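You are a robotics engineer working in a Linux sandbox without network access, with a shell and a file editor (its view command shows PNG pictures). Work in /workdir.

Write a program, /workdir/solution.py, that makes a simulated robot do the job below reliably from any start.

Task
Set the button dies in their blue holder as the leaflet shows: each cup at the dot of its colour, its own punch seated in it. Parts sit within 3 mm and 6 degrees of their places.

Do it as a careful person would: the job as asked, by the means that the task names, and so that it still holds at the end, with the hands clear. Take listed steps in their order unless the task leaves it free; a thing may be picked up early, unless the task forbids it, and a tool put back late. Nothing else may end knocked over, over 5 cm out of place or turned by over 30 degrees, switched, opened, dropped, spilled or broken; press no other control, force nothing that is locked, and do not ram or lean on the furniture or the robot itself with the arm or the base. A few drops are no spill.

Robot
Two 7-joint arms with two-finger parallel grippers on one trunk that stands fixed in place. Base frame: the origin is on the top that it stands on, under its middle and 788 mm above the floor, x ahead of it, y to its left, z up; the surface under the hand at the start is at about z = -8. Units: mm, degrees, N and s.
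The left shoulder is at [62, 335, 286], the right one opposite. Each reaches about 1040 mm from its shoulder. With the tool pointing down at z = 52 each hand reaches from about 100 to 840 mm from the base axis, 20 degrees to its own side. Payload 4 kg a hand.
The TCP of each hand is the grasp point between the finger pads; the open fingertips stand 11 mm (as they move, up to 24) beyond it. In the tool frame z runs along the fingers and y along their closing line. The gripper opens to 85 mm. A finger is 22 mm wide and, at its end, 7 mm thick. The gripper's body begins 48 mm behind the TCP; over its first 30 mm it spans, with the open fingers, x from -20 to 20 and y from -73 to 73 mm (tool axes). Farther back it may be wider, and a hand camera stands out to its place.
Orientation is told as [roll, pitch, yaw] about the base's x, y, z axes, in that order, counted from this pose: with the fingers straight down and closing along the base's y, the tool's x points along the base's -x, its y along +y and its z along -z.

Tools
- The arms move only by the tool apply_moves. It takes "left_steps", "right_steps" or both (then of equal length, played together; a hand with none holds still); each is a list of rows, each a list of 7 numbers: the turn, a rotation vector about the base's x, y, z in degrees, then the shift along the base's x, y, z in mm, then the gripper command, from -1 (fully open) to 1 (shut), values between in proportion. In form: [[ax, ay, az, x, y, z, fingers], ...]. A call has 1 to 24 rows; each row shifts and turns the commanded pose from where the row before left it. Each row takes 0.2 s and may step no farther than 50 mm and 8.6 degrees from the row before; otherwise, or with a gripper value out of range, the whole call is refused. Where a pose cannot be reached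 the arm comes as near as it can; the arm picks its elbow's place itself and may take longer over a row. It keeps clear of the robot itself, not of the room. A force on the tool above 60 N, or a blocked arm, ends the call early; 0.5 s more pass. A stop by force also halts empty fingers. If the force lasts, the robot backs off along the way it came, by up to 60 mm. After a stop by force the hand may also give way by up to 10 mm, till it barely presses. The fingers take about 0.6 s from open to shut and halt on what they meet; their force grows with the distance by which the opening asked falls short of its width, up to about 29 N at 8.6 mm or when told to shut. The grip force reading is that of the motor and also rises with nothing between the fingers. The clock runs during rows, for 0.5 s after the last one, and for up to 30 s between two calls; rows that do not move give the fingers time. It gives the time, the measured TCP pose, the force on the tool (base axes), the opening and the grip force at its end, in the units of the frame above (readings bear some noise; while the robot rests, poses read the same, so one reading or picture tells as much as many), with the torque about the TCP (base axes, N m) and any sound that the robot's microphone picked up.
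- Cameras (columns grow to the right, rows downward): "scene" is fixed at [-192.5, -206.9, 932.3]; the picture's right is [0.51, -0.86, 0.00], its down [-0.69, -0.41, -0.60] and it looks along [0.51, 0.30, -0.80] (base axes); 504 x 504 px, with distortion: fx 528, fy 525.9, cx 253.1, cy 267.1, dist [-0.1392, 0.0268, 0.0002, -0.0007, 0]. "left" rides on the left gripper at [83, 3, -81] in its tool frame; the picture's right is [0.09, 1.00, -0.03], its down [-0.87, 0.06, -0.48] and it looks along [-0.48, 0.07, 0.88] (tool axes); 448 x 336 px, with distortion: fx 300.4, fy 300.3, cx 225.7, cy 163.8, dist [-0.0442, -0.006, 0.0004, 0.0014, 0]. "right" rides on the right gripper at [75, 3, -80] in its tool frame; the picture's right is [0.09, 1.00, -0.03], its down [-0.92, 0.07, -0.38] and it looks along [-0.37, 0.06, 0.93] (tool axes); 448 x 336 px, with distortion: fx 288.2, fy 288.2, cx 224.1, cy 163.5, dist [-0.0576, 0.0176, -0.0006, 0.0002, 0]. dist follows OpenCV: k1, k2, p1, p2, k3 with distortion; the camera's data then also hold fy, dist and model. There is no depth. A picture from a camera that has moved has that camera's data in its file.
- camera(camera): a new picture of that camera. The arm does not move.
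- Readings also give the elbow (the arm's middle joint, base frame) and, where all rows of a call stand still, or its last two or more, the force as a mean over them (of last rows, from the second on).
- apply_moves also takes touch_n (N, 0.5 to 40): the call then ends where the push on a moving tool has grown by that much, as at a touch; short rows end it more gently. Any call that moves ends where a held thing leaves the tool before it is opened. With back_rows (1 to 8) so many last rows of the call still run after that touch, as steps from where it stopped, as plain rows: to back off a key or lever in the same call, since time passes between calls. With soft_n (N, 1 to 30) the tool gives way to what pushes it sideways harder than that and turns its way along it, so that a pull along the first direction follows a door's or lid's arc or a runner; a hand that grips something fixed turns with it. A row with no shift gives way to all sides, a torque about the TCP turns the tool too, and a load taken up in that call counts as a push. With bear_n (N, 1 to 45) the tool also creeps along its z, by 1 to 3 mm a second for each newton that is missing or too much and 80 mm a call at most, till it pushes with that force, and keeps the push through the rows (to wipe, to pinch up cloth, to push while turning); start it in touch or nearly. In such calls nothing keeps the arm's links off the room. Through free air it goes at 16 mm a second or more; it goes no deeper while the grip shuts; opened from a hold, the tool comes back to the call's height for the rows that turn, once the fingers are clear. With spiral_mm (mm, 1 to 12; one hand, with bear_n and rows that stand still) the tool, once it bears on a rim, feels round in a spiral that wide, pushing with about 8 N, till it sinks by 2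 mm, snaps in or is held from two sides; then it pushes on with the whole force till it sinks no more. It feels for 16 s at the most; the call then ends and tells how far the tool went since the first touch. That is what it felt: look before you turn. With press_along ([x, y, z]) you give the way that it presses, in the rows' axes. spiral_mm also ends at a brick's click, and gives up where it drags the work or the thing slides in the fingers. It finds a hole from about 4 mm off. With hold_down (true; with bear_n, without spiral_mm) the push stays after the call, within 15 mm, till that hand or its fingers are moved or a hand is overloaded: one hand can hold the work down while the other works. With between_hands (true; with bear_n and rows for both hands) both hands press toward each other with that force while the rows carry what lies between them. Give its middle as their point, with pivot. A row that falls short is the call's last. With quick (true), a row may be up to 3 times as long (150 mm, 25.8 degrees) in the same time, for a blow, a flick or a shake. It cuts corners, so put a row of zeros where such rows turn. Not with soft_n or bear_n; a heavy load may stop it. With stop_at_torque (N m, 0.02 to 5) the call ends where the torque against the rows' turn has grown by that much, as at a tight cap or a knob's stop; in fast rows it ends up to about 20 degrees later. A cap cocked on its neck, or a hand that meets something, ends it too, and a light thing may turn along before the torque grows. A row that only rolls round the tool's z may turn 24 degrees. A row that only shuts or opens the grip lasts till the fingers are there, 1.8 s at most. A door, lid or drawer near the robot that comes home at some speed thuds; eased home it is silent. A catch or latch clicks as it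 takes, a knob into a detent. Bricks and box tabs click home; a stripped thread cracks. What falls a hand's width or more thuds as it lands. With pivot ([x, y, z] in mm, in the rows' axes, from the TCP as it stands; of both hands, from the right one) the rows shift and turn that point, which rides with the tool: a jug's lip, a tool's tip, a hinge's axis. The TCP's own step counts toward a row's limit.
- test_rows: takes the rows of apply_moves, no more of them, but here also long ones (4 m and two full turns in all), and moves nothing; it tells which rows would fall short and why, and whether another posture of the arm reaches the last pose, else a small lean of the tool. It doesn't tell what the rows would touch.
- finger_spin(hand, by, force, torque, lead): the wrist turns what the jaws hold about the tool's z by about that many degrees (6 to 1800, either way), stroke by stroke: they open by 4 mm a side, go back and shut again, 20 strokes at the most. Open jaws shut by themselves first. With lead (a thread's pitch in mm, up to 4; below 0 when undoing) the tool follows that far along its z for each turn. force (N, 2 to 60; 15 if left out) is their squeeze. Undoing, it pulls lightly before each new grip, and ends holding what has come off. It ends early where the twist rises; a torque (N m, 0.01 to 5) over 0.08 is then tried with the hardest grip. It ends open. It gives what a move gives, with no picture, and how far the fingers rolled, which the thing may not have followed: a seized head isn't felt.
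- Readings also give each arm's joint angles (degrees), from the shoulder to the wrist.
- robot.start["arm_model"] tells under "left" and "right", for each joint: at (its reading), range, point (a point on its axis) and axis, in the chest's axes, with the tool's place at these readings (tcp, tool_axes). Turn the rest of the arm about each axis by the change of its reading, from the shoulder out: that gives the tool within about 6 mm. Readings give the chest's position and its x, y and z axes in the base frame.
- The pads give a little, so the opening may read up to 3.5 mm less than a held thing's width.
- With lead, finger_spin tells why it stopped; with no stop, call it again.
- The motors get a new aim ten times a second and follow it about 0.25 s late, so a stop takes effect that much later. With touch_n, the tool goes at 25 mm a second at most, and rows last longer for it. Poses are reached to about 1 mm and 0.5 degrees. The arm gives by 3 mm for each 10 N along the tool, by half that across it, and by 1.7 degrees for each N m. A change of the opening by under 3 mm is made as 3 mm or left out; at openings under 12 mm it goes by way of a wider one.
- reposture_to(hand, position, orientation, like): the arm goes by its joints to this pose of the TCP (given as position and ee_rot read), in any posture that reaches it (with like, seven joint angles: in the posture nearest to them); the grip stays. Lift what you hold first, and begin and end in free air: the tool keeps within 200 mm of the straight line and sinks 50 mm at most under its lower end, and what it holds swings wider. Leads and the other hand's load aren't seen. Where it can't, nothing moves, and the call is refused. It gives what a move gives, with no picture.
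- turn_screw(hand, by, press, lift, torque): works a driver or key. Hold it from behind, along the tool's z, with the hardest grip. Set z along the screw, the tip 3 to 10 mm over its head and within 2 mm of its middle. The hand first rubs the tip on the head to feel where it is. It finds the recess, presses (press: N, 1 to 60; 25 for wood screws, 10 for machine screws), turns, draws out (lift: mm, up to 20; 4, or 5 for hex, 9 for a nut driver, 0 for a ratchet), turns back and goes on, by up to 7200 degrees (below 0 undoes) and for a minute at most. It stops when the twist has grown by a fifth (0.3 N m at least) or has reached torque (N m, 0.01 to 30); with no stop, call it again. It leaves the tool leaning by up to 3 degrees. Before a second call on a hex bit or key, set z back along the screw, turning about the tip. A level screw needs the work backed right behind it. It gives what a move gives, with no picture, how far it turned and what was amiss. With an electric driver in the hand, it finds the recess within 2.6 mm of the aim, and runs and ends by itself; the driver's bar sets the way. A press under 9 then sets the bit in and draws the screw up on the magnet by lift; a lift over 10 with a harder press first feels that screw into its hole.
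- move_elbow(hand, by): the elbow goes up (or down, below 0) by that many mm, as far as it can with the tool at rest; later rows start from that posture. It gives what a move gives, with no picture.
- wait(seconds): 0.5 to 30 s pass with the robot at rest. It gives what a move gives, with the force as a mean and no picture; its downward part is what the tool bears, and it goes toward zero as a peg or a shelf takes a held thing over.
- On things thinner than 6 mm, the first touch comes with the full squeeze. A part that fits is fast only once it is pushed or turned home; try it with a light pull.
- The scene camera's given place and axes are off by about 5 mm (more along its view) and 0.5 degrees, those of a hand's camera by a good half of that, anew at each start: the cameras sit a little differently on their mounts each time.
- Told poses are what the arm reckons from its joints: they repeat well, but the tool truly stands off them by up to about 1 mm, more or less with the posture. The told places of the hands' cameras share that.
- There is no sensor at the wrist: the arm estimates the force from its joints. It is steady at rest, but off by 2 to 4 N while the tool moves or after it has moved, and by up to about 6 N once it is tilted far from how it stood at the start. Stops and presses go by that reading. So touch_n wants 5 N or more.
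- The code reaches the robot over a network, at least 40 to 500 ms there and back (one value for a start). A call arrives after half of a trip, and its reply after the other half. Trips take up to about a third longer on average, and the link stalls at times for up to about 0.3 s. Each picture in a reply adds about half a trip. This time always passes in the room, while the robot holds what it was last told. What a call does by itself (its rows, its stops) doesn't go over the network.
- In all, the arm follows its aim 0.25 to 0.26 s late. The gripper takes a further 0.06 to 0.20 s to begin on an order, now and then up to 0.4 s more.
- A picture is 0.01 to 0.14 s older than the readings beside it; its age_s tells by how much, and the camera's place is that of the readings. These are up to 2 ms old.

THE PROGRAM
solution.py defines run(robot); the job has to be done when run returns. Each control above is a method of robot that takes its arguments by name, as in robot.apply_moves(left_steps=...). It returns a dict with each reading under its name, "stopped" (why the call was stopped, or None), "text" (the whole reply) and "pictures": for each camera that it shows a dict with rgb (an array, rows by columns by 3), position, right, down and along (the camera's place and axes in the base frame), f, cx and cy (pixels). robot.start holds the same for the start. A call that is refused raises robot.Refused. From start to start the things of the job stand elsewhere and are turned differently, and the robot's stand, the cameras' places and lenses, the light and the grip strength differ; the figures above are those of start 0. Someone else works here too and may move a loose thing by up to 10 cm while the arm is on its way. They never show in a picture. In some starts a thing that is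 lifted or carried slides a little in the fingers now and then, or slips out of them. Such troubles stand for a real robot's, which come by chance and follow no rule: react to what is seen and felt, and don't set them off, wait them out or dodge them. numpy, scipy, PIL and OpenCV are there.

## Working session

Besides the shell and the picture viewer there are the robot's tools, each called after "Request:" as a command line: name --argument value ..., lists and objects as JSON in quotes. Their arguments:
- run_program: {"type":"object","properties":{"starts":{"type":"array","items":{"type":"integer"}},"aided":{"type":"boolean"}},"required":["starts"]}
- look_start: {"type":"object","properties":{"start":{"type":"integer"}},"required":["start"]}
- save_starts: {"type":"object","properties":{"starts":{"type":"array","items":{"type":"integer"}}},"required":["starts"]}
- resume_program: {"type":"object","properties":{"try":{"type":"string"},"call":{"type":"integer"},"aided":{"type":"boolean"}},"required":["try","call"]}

Start 0 reads:
clock: 0.0
left_position: [395.3, 475.6, 332.1]
left_ee_rot: [0.0, 0.0, -0.1]
left_force: [0.0, 0.0, 0.0]
left_ft_torque: [0.0, 0.0, 0.0]
left_opening: 85.3
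left_gripper_force: 0.0
left_joint angles: [19.6, 9.6, 51.8, 94.6, -7.6, 79.5, -146.7]
left_elbow: [133.0, 312.1, 700.1]
right_position: [375.5, 29.6, 271.4]
right_ee_rot: [0.1, -0.1, 0.1]
right_force: [0.0, 0.0, 0.0]
right_ft_torque: [0.0, 0.0, 0.0]
right_opening: 85.3
right_gripper_force: 0.0
right_joint angles: [48.1, 24.7, -0.7, 81.5, 0.3, 73.7, 131.3]
right_elbow: [181.0, -202.7, 668.0]
chest position: [-0.2, 0.1, 285.7]
chest axes: [[1.0, 0.0001, 0.0], [-0.0001, 1.0, 0.0], [0.0, 0.0, 1.0]]
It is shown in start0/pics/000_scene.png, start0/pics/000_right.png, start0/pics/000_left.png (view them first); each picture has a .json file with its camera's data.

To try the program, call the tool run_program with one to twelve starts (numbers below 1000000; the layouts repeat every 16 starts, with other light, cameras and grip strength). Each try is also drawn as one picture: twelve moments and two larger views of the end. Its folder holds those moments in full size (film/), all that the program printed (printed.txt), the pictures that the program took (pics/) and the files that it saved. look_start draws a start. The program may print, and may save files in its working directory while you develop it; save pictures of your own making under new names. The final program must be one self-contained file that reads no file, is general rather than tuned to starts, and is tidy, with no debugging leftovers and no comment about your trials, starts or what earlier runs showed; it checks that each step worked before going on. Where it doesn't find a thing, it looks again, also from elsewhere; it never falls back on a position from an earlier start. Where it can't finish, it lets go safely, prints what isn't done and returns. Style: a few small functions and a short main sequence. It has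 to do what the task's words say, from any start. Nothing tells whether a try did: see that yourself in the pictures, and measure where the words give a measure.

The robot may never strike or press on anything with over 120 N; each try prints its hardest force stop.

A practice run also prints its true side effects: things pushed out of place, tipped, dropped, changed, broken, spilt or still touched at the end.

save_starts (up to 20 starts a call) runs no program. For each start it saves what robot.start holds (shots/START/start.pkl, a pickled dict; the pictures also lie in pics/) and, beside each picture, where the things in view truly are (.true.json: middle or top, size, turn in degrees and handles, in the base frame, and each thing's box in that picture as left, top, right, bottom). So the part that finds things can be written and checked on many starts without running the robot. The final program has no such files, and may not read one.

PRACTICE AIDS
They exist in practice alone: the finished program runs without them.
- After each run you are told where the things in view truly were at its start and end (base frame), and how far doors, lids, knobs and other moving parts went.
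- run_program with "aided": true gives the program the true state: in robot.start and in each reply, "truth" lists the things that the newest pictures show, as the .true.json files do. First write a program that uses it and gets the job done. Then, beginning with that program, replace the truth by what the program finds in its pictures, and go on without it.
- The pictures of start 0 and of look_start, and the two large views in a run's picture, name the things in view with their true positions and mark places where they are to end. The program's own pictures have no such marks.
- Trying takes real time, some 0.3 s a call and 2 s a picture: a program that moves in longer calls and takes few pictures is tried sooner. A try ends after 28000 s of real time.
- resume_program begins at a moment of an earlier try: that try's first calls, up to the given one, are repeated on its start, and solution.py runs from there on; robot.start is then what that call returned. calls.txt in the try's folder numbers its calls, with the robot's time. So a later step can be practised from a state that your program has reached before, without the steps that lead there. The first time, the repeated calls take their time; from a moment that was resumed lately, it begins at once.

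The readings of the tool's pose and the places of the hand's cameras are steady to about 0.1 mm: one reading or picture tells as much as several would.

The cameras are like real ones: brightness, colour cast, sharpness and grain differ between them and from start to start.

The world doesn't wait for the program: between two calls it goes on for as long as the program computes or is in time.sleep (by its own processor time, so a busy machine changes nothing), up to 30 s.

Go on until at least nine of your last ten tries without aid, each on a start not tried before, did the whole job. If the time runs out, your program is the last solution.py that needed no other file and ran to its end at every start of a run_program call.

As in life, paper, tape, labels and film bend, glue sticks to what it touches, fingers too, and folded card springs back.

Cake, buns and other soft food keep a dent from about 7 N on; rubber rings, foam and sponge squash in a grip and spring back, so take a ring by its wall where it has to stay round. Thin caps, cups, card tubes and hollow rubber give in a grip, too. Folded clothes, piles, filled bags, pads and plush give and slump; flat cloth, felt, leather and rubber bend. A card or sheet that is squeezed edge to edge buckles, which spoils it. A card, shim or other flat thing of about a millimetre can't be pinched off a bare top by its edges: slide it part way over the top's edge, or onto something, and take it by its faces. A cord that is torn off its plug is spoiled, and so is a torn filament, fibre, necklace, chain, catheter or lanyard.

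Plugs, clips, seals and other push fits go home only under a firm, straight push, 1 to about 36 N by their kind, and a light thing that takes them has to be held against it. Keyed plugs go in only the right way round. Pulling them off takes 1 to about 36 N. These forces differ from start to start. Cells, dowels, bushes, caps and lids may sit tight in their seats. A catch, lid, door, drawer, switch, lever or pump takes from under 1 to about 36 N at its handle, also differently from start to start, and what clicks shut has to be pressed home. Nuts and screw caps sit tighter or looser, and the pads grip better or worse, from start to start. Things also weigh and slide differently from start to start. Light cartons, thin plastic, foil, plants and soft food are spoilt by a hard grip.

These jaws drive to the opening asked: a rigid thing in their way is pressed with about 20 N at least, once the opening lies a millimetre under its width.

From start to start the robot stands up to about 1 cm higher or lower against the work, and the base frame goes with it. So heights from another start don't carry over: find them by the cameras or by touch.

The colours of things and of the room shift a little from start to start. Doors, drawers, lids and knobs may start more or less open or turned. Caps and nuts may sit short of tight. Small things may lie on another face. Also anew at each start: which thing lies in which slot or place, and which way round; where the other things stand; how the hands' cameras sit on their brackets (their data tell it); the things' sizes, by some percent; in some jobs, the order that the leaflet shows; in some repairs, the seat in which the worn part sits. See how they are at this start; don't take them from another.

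View /workdir/start0/pics/000_scene.png

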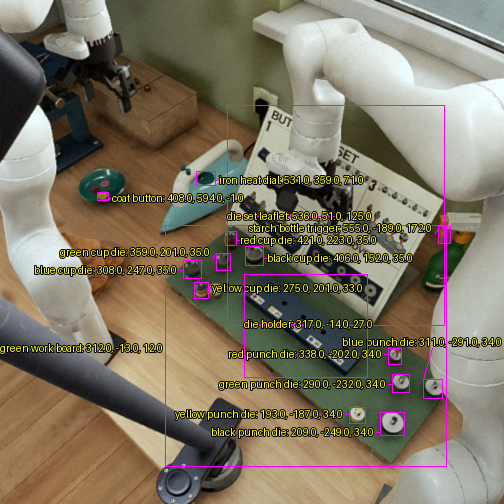

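View /workdir/start0/pics/000_right.png

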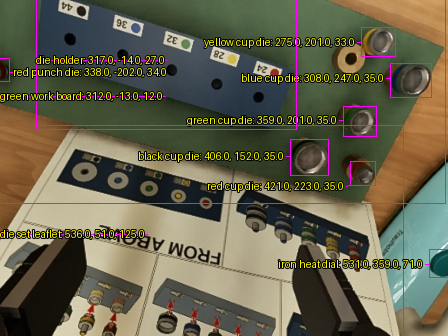

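View /workdir/start0/pics/000_left.png

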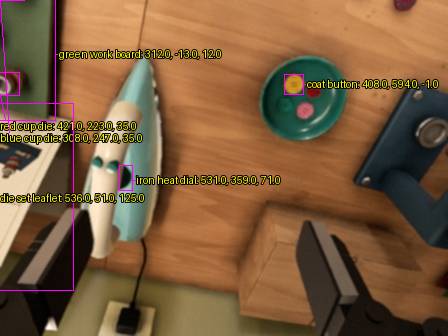

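```bash
cd /workdir; ls -laR . | head -50; cat start0/pics/*.json; nproc; python3 -c "import cv2,scipy,numpy;print(cv2.__version__,scipy.__version__,numpy.__version__)"
```

```text
.:
total 16
drwxr-xr-x  4 agent agent 4096 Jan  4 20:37 .
drwxr-xr-x 22 root  root  4096 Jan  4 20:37 ..
drwxr-xr-x  2 agent agent 4096 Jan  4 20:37 pics
drwxr-xr-x  3 agent agent 4096 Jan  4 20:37 start0

./pics:
total 8
drwxr-xr-x 2 agent agent 4096 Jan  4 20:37 .
drwxr-xr-x 4 agent agent 4096 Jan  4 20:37 ..

./start0:
total 12
drwxr-xr-x 3 agent agent 4096 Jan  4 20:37 .
drwxr-xr-x 4 agent agent 4096 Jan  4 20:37 ..
drwxr-xr-x 2 agent agent 4096 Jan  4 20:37 pics

./start0/pics:
total 852
drwxr-xr-x 2 agent agent   4096 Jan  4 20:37 .
drwxr-xr-x 3 agent agent   4096 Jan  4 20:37 ..
-rw-r--r-- 1 agent agent    271 Jan  1  1970 000_left.json
-rw-r--r-- 1 agent agent 201286 Jan  1  1970 000_left.png
-rw-r--r-- 1 agent agent    273 Jan  1  1970 000_right.json
-rw-r--r-- 1 agent agent 224934 Jan  1  1970 000_right.png
-rw-r--r-- 1 agent agent    275 Jan  1  1970 000_scene.json
-rw-r--r-- 1 agent agent 420809 Jan  1  1970 000_scene.png
{"position": [311.2, 479.7, 413.9], "right": [-0.0867, 0.9959, 0.0268], "down": [0.8731, 0.063, 0.4834], "along": [0.4797, 0.0653, -0.875], "f": 300.4, "cx": 225.7, "cy": 163.8, "fy": 300.3, "dist": [-0.0442, -0.006, 0.0004, 0.0014, 0], "model": "radial", "age_s": 0.042}{"position": [300.5, 30.6, 350.9], "right": [-0.0884, 0.9954, 0.0357], "down": [0.9225, 0.0683, 0.3797], "along": [0.3755, 0.0666, -0.9245], "f": 288.2, "cx": 224.1, "cy": 163.5, "fy": 288.2, "dist": [-0.0576, 0.0176, -0.0006, 0.0002, 0], "model": "radial", "age_s": 0.026}{"position": [-192.5, -206.9, 932.3], "right": [0.5096, -0.8604, 0.0], "down": [-0.6915, -0.4095, -0.5951], "along": [0.512, 0.3032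, -0.8037], "f": 528.0, "cx": 253.1, "cy": 267.1, "fy": 525.9, "dist": [-0.1392, 0.0268, 0.0002, -0.0007, 0], "model": "radial", "age_s": 0.103}2
4.12.0 1.16.1 2.3.5
```

Request:
save_starts --starts '[0,1,2,3,4,5,6,7]'

```text
shots/0: start.pkl, pics/000_scene.true.json, pics/000_right.true.json, pics/000_left.true.json
shots/1: start.pkl, pics/000_scene.true.json, pics/000_right.true.json, pics/000_left.true.json
shots/2: start.pkl, pics/000_scene.true.json, pics/000_right.true.json, pics/000_left.true.json
shots/3: start.pkl, pics/000_scene.true.json, pics/000_right.true.json, pics/000_left.true.json
shots/4: start.pkl, pics/000_scene.true.json, pics/000_right.true.json, pics/000_left.true.json
shots/5: start.pkl, pics/000_scene.true.json, pics/000_right.true.json, pics/000_left.true.json
shots/6: start.pkl, pics/000_scene.true.json, pics/000_right.true.json, pics/000_left.true.json
shots/7: start.pkl, pics/000_scene.true.json, pics/000_right.true.json, pics/000_left.true.json
```

```bash
cd /workdir; ls -R shots | head -40; cat shots/0/pics/*scene*.true.json
```

```text
shots:
0
1
2
3
4
5
6
7

shots/0:
pics
start.pkl

shots/0/pics:
000_left.json
000_left.png
000_left.true.json
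000_right.json
000_right.png
000_right.true.json
000_scene.json
000_scene.png
000_scene.true.json

shots/1:
pics
start.pkl

shots/1/pics:
000_left.json
000_left.png
000_left.true.json
000_right.json
000_right.png
000_right.true.json
000_scene.json
000_scene.png
000_scene.true.json

{"time_s": 0.0, "things": [{"name": "red cup die", "centre": [421.0, 223.0, 35.0], "size": [23.0, 23.0, 34.0], "yaw": -102.0, "tilt": 0, "foot_top_z": [18.0, 52.0], "box": [225, 231, 236, 245]}, {"name": "red punch die", "centre": [338.0, -202.0, 34.0], "size": [23.0, 23.0, 37.0], "yaw": 94.0, "tilt": 0, "foot_top_z": [16.0, 53.0], "box": [388, 348, 401, 364]}, {"name": "yellow cup die", "centre": [275.0, 201.0, 33.0], "size": [26.0, 26.0, 34.0], "yaw": -97.0, "tilt": 0, "foot_top_z": [16.0, 50.0], "box": [194, 282, 208, 298]}, {"name": "yellow punch die", "centre": [193.0, -187.0, 34.0], "size": [26.0, 26.0, 37.0], "yaw": 129.0, "tilt": 0, "foot_top_z": [16.0, 53.0], "box": [349, 407, 365, 423]}, {"name": "green cup die", "centre": [359.0, 201.0, 35.0], "size": [29.0, 29.0, 34.0], "yaw": 157.0, "tilt": 0, "foot_top_z": [18.0, 52.0], "box": [216, 253, 230, 270]}, {"name": "green punch die", "centre": [290.0, -232.0, 34.0], "size": [29.0, 29.0, 37.0], "yaw": 36.0, "tilt": 0, "foot_top_z": [16.0, 53.0], "box": [392, 374, 409, 392]}, {"name": "blue cup die", "centre": [308.0, 247.0, 35.0], "size": [33.0, 33.0, 34.0], "yaw": 48.0, "tilt": 0, "foot_top_z": [18.0, 52.0], "box": [183, 260, 201, 278]}, {"name": "blue punch die", "centre": [311.0, -291.0, 34.0], "size": [33.0, 33.0, 37.0], "yaw": 46.0, "tilt": 0, "foot_top_z": [16.0, 53.0], "box": [423, 379, 442, 398]}, {"name": "black cup die", "centre": [406.0, 152.0, 35.0], "size": [38.0, 38.0, 34.0], "yaw": -78.0, "tilt": 0, "foot_top_z": [18.0, 52.0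], "box": [245, 246, 263, 265]}, {"name": "black punch die", "centre": [209.0, -249.0, 34.0], "size": [38.0, 38.0, 37.0], "yaw": -39.0, "tilt": 0, "foot_top_z": [16.0, 53.0], "box": [380, 412, 404, 435]}, {"name": "die set leaflet", "centre": [536.0, 51.0, 125.0], "size": [420.0, 193.0, 265.0], "yaw": -102.0, "tilt": 0, "foot_top_z": [-8.0, 257.0], "box": [227, 105, 444, 325]}, {"name": "die holder", "centre": [317.0, -14.0, 27.0], "size": [261.0, 66.0, 23.0], "yaw": -102.0, "tilt": 0, "foot_top_z": [16.0, 38.0], "box": [244, 274, 367, 377]}, {"name": "green work board", "centre": [312.0, -13.0, 12.0], "size": [587.0, 213.0, 41.0], "yaw": -102.0, "tilt": 0, "foot_top_z": [-8.0, 33.0], "box": [165, 225, 446, 466]}, {"name": "starch bottle trigger", "centre": [555.0, -189.0, 172.0], "handles": [[551.0, -183.0, 167.0]], "moves": "turns", "axis": [-0.84, -0.54, 0.0], "pivot": [557.0, -192.0, 195.0], "now": -0.0, "shut_open": [0.0, 20.0], "box": [438, 226, 450, 243]}, {"name": "iron heat dial", "centre": [531.0, 359.0, 71.0], "handles": [[531.0, 359.0, 72.0]], "moves": "turns", "axis": [0.0, 0.0, -1.0], "pivot": [531.0, 359.0, 66.0], "now": 0.0, "shut_open": [0.0, 270.0], "box": [196, 171, 215, 185]}, {"name": "coat button", "centre": [408.0, 594.0, -1.0], "size": [28.0, 28.0, 4.0], "yaw": -91.0, "tilt": 0, "foot_top_z": [-3.0, 1.0], "box": [97, 192, 108, 200]}]}
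```

```bash
cd /workdir; mkdir -p v; cat > up.py <<'E'
import sys,cv2,numpy as np
# up.py out scale cols files...
out=sys.argv[1]; s=float(sys.argv[2]); cols=int(sys.argv[3])
ims=[cv2.resize(cv2.imread(f),None,fx=s,fy=s,interpolation=cv2.INTER_CUBIC) for f in sys.argv[4:]]
h=max(i.shape[0] for i in ims); w=max(i.shape[1] for i in ims)
rows=(len(ims)+cols-1)//cols
M=np.zeros((rows*h,cols*w,3),np.uint8)
for k,i in enumerate(ims): M[k//cols*h:k//cols*h+i.shape[0],k%cols*w:k%cols*w+i.shape[1]]=i
cv2.imwrite(out,M)
E
python3 up.py v/a.png 3 1 shots/0/pics/000_right.png; python3 up.py v/b.png 2.5 1 shots/0/pics/000_scene.png; python3 up.py v/c.jpg 1 4 shots/?/pics/000_scene.png;  python3 up.py v/d.jpg 1 4 shots/?/pics/000_right.png shots/?/pics/000_left.png
python3 -c "
import pickle
d=pickle.load(open('shots/0/start.pkl','rb'))
for k,v in d.items():
    if k!='pictures': print(k,repr(v)[:2500])
print({k:(v if k!='rgb' else v.shape) for k,v in d['pictures']['left'].items()})
"
```

```text
stopped None
text 'clock: 0.0\nleft_position: [395.3, 475.6, 332.1]\nleft_ee_rot: [0.0, 0.0, -0.1]\nleft_force: [0.0, 0.0, 0.0]\nleft_ft_torque: [0.0, 0.0, 0.0]\nleft_opening: 85.3\nleft_gripper_force: 0.0\nleft_joint angles: [19.6, 9.6, 51.8, 94.6, -7.6, 79.5, -146.7]\nleft_elbow: [133.0, 312.1, 700.1]\nright_position: [375.5, 29.6, 271.4]\nright_ee_rot: [0.1, -0.1, 0.1]\nright_force: [0.0, 0.0, 0.0]\nright_ft_torque: [0.0, 0.0, 0.0]\nright_opening: 85.3\nright_gripper_force: 0.0\nright_joint angles: [48.1, 24.7, -0.7, 81.5, 0.3, 73.7, 131.3]\nright_elbow: [181.0, -202.7, 668.0]\nchest position: [-0.2, 0.1, 285.7]\nchest axes: [[1.0, 0.0001, 0.0], [-0.0001, 1.0, 0.0], [0.0, 0.0, 1.0]]'
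clock 0.0
left_position [395.3, 475.6, 332.1]
left_ee_rot [0.0, 0.0, -0.1]
left_force [0.0, 0.0, 0.0]
left_ft_torque [0.0, 0.0, 0.0]
left_opening 85.3
left_gripper_force 0.0
left_joint angles [19.6, 9.6, 51.8, 94.6, -7.6, 79.5, -146.7]
left_elbow [133.0, 312.1, 700.1]
right_position [375.5, 29.6, 271.4]
right_ee_rot [0.1, -0.1, 0.1]
right_force [0.0, 0.0, 0.0]
right_ft_torque [0.0, 0.0, 0.0]
right_opening 85.3
right_gripper_force 0.0
right_joint angles [48.1, 24.7, -0.7, 81.5, 0.3, 73.7, 131.3]
right_elbow [181.0, -202.7, 668.0]
chest position [-0.2, 0.1, 285.7]
chest axes [[1.0, 0.0001, 0.0], [-0.0001, 1.0, 0.0], [0.0, 0.0, 1.0]]
arm_model {'left': {'at': [19.62, 9.62, 51.81, 94.61, -7.64, 79.53, -146.74], 'range': [[-175.0, 175.0], [-126.0, 126.0], [-175.0, 175.0], [2.0, 145.0], [-175.0, 175.0], [-117.0, 117.0], [-175.0, 175.0]], 'point': [[60.0, 330.0, -128.3], [61.8, 335.1, 0.0], [97.1, 329.3, 207.5], [133.5, 312.1, 414.0], [308.4, 418.9, 375.2], [395.6, 475.8, 355.9], [395.6, 475.7, 188.4]], 'axis': [[0.0, 0.0, -1.0], [0.3358, 0.9419, 0.0], [0.1575, -0.0561, 0.9859], [-0.5222, 0.8426, 0.1314], [0.8228, 0.5383, -0.1823], [-0.5474, 0.8369, 0.0006], [-0.0008, 0.0002, -1.0]], 'slides': [False, False, False, False, False, False, False], 'tcp': [395.4, 475.7, 46.4], 'tool_axes': [[-1.0, 0.0012, 0.0008], [0.0012, 1.0, 0.0002], [-0.0008, 0.0002, -1.0]]}, 'right': {'at': [48.1, 24.68, -0.72, 81.46, 0.32, 73.72, 131.26], 'range': [[-175.0, 175.0], [-126.0, 126.0], [-175.0, 175.0], [2.0, 145.0], [-175.0, 175.0], [-117.0, 117.0], [-175.0, 175.0]], 'point': [[60.0, -330.0, -128.3], [64.0, -333.6, 0.0], [127.4, -272.5, 191.2], [181.3, -202.9, 382.4], [308.3, -47.9, 324.5], [375.1, 28.8, 295.0], [375.2, 29.2, 127.6]], 'axis': [[0.0, 0.0, 1.0], [-0.7443, 0.6678, 0.0], [-0.2789, -0.3108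, -0.9086], [-0.7519, 0.6593, 0.0053], [-0.6322, -0.7232, 0.278], [-0.7529, 0.6581, -0.0001], [-0.0016, -0.0018, 1.0]], 'slides': [False, False, False, False, False, False, False], 'tcp': [375.5, 29.5, -14.5], 'tool_axes': [[-1.0, -0.0018, -0.0016], [-0.0018, 1.0, 0.0018], [0.0016, 0.0018, -1.0]]}}
{'position': array([311.2, 479.7, 413.9]), 'right': array([-0.0867,  0.9959,  0.0268]), 'down': array([0.8731, 0.063 , 0.4834]), 'along': array([ 0.4797,  0.0653, -0.875 ]), 'f': 300.4, 'cx': 225.7, 'cy': 163.8, 'fy': 300.3, 'dist': array([-0.0442, -0.006 ,  0.0004,  0.0014,  0.    ]), 'model': 'radial', 'age_s': 0.042, 'rgb': (336, 448, 3)}
```

View /workdir/v/a.png

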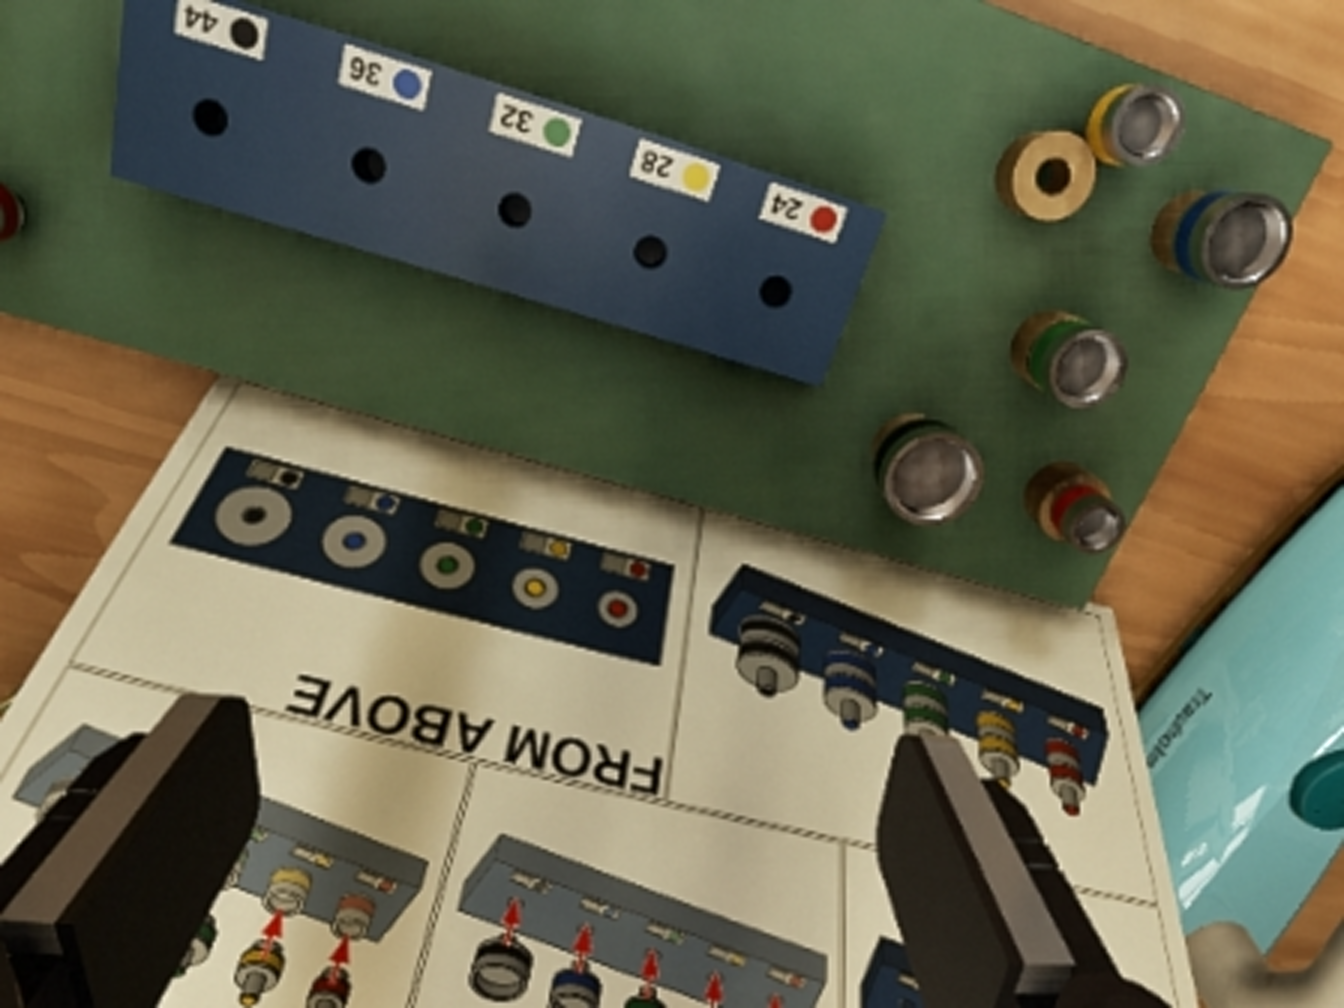

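View /workdir/v/b.png

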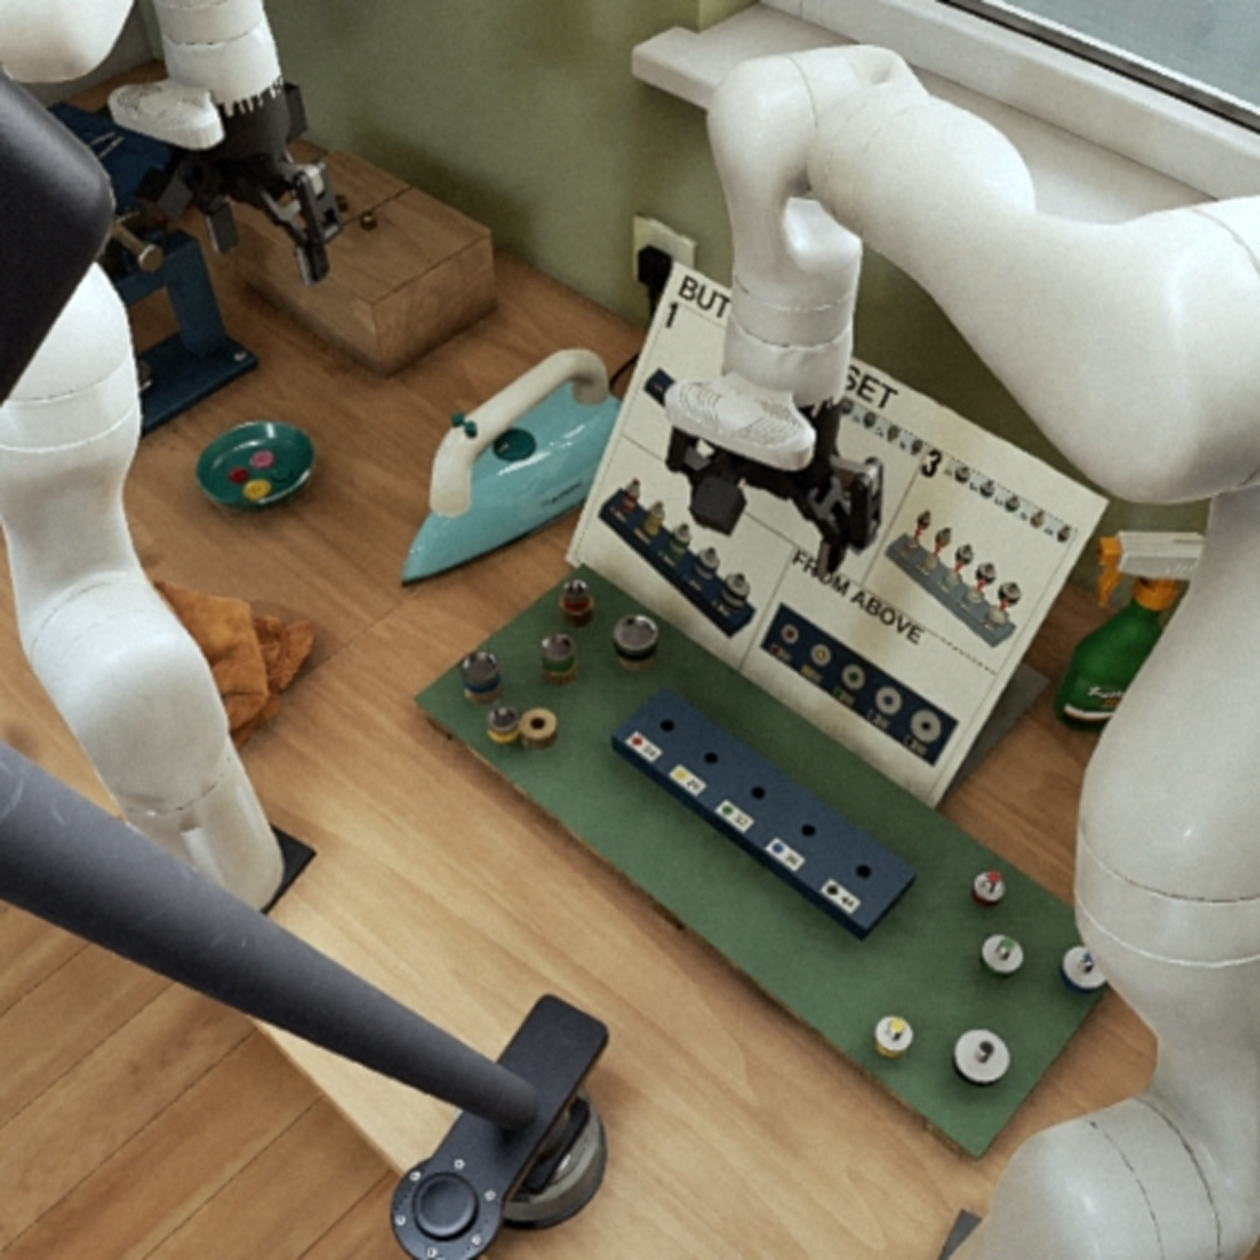

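View /workdir/v/c.jpg

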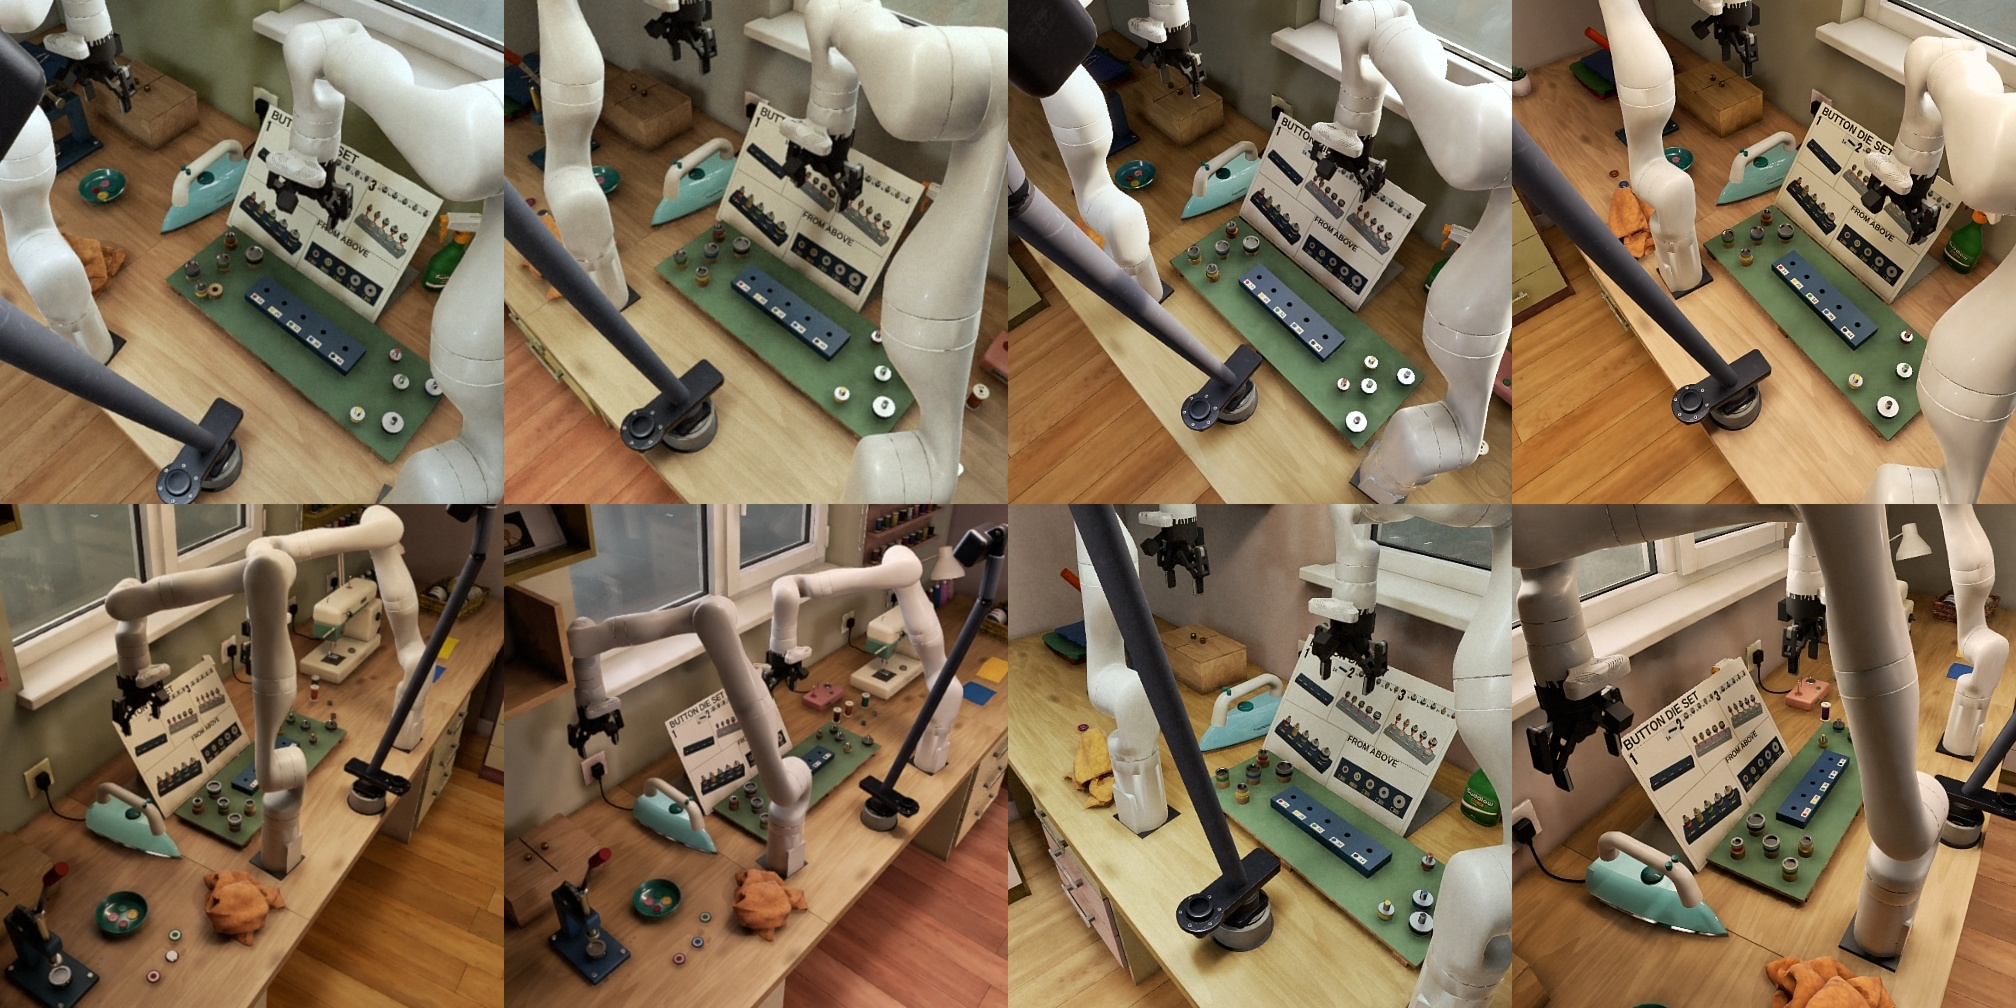

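View /workdir/v/d.jpg

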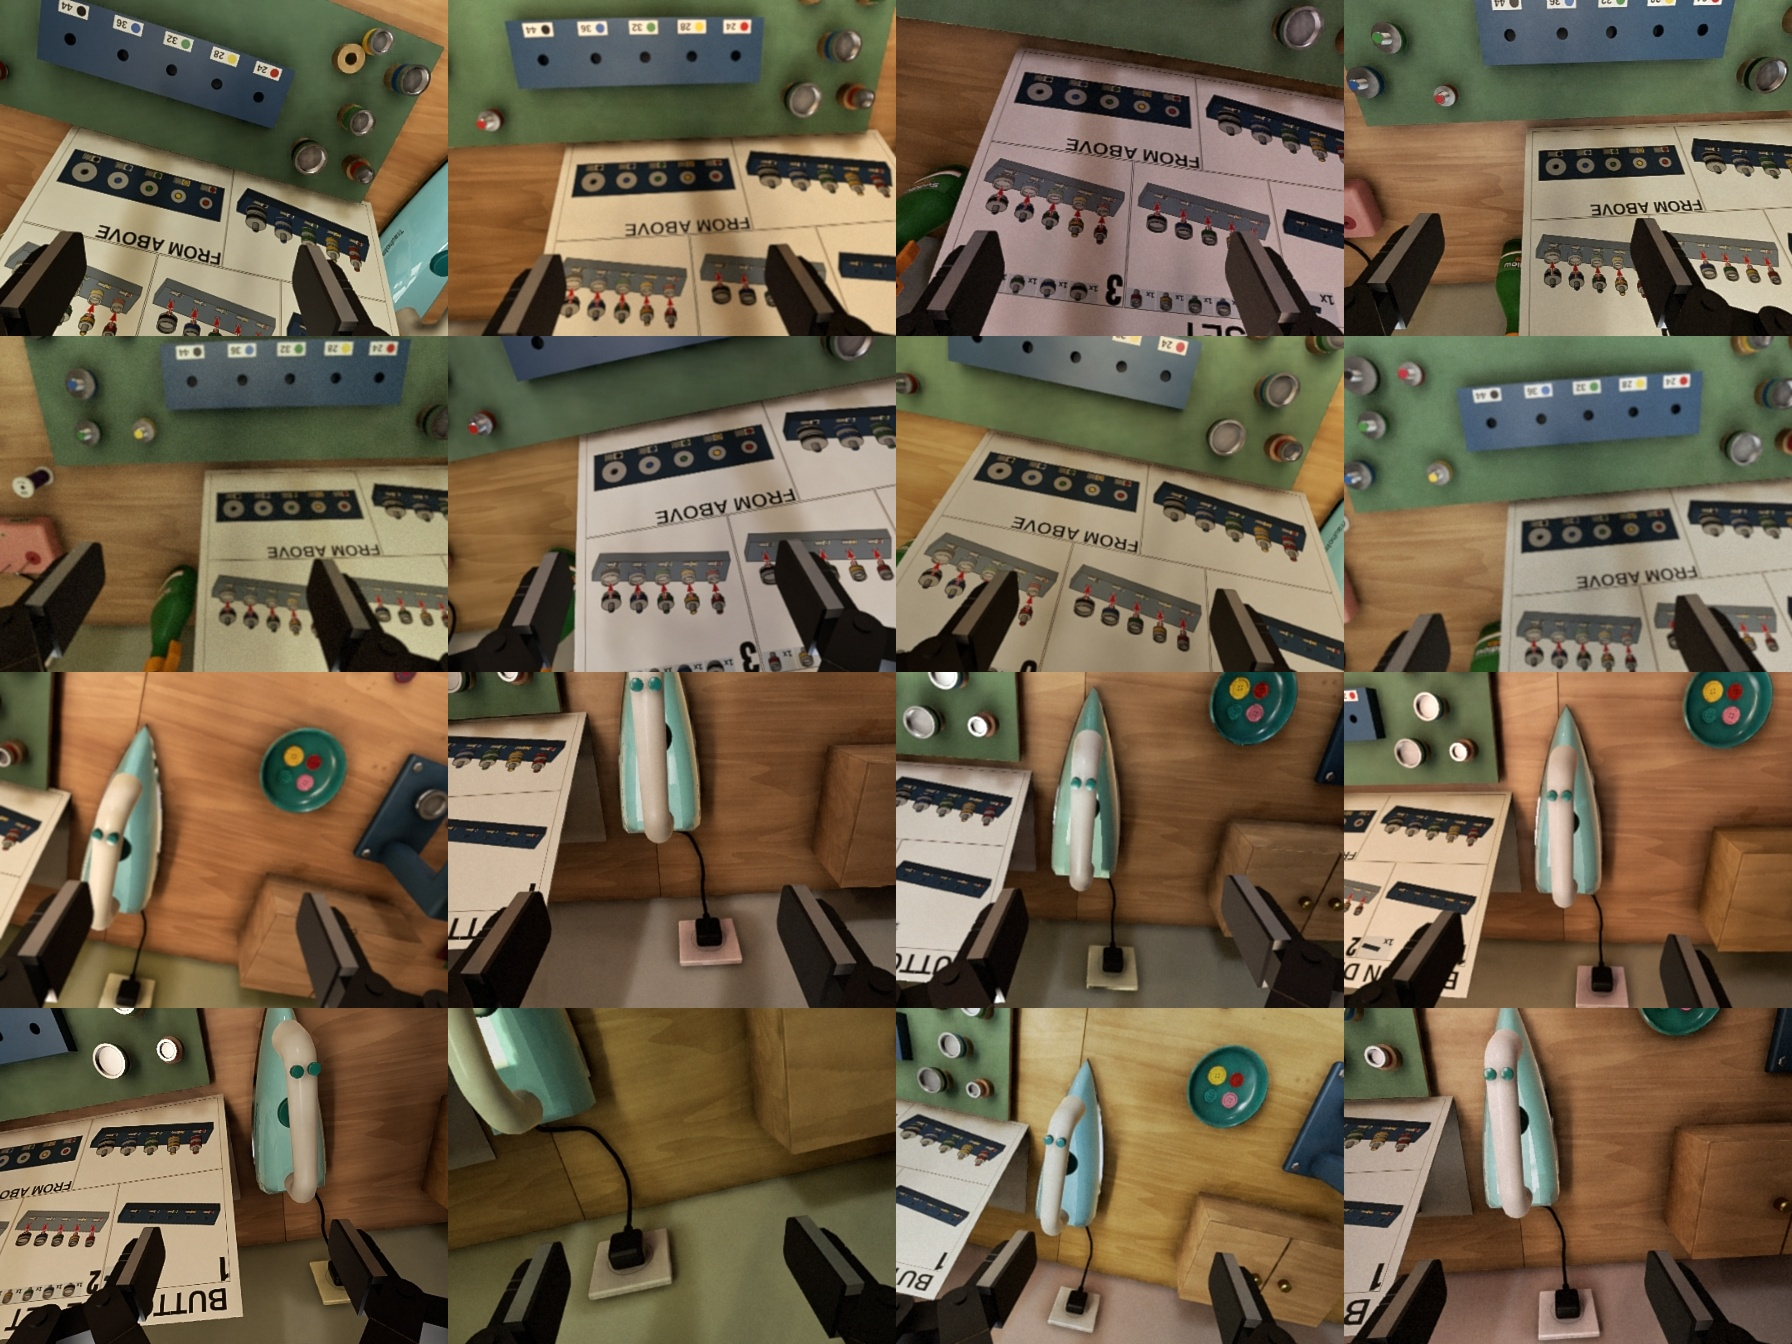

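Request:
save_starts --starts '[8,9,10,11,12,13,14,15,16,17,18,19,32,48]'

```text
shots/8: start.pkl, pics/000_scene.true.json, pics/000_right.true.json, pics/000_left.true.json
shots/9: start.pkl, pics/000_scene.true.json, pics/000_right.true.json, pics/000_left.true.json
shots/10: start.pkl, pics/000_scene.true.json, pics/000_right.true.json, pics/000_left.true.json
shots/11: start.pkl, pics/000_scene.true.json, pics/000_right.true.json, pics/000_left.true.json
shots/12: start.pkl, pics/000_scene.true.json, pics/000_right.true.json, pics/000_left.true.json
shots/13: start.pkl, pics/000_scene.true.json, pics/000_right.true.json, pics/000_left.true.json
shots/14: start.pkl, pics/000_scene.true.json, pics/000_right.true.json, pics/000_left.true.json
shots/15: start.pkl, pics/000_scene.true.json, pics/000_right.true.json, pics/000_left.true.json
shots/16: start.pkl, pics/000_scene.true.json, pics/000_right.true.json, pics/000_left.true.json
shots/17: start.pkl, pics/000_scene.true.json, pics/000_right.true.json, pics/000_left.true.json
shots/18: start.pkl, pics/000_scene.true.json, pics/000_right.true.json, pics/000_left.true.json
shots/19: start.pkl, pics/000_scene.true.json, pics/000_right.true.json, pics/000_left.true.json
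shots/32: start.pkl, pics/000_scene.true.json, pics/000_right.true.json, pics/000_left.true.json
shots/48: start.pkl, pics/000_scene.true.json, pics/000_right.true.json, pics/000_left.true.json
```

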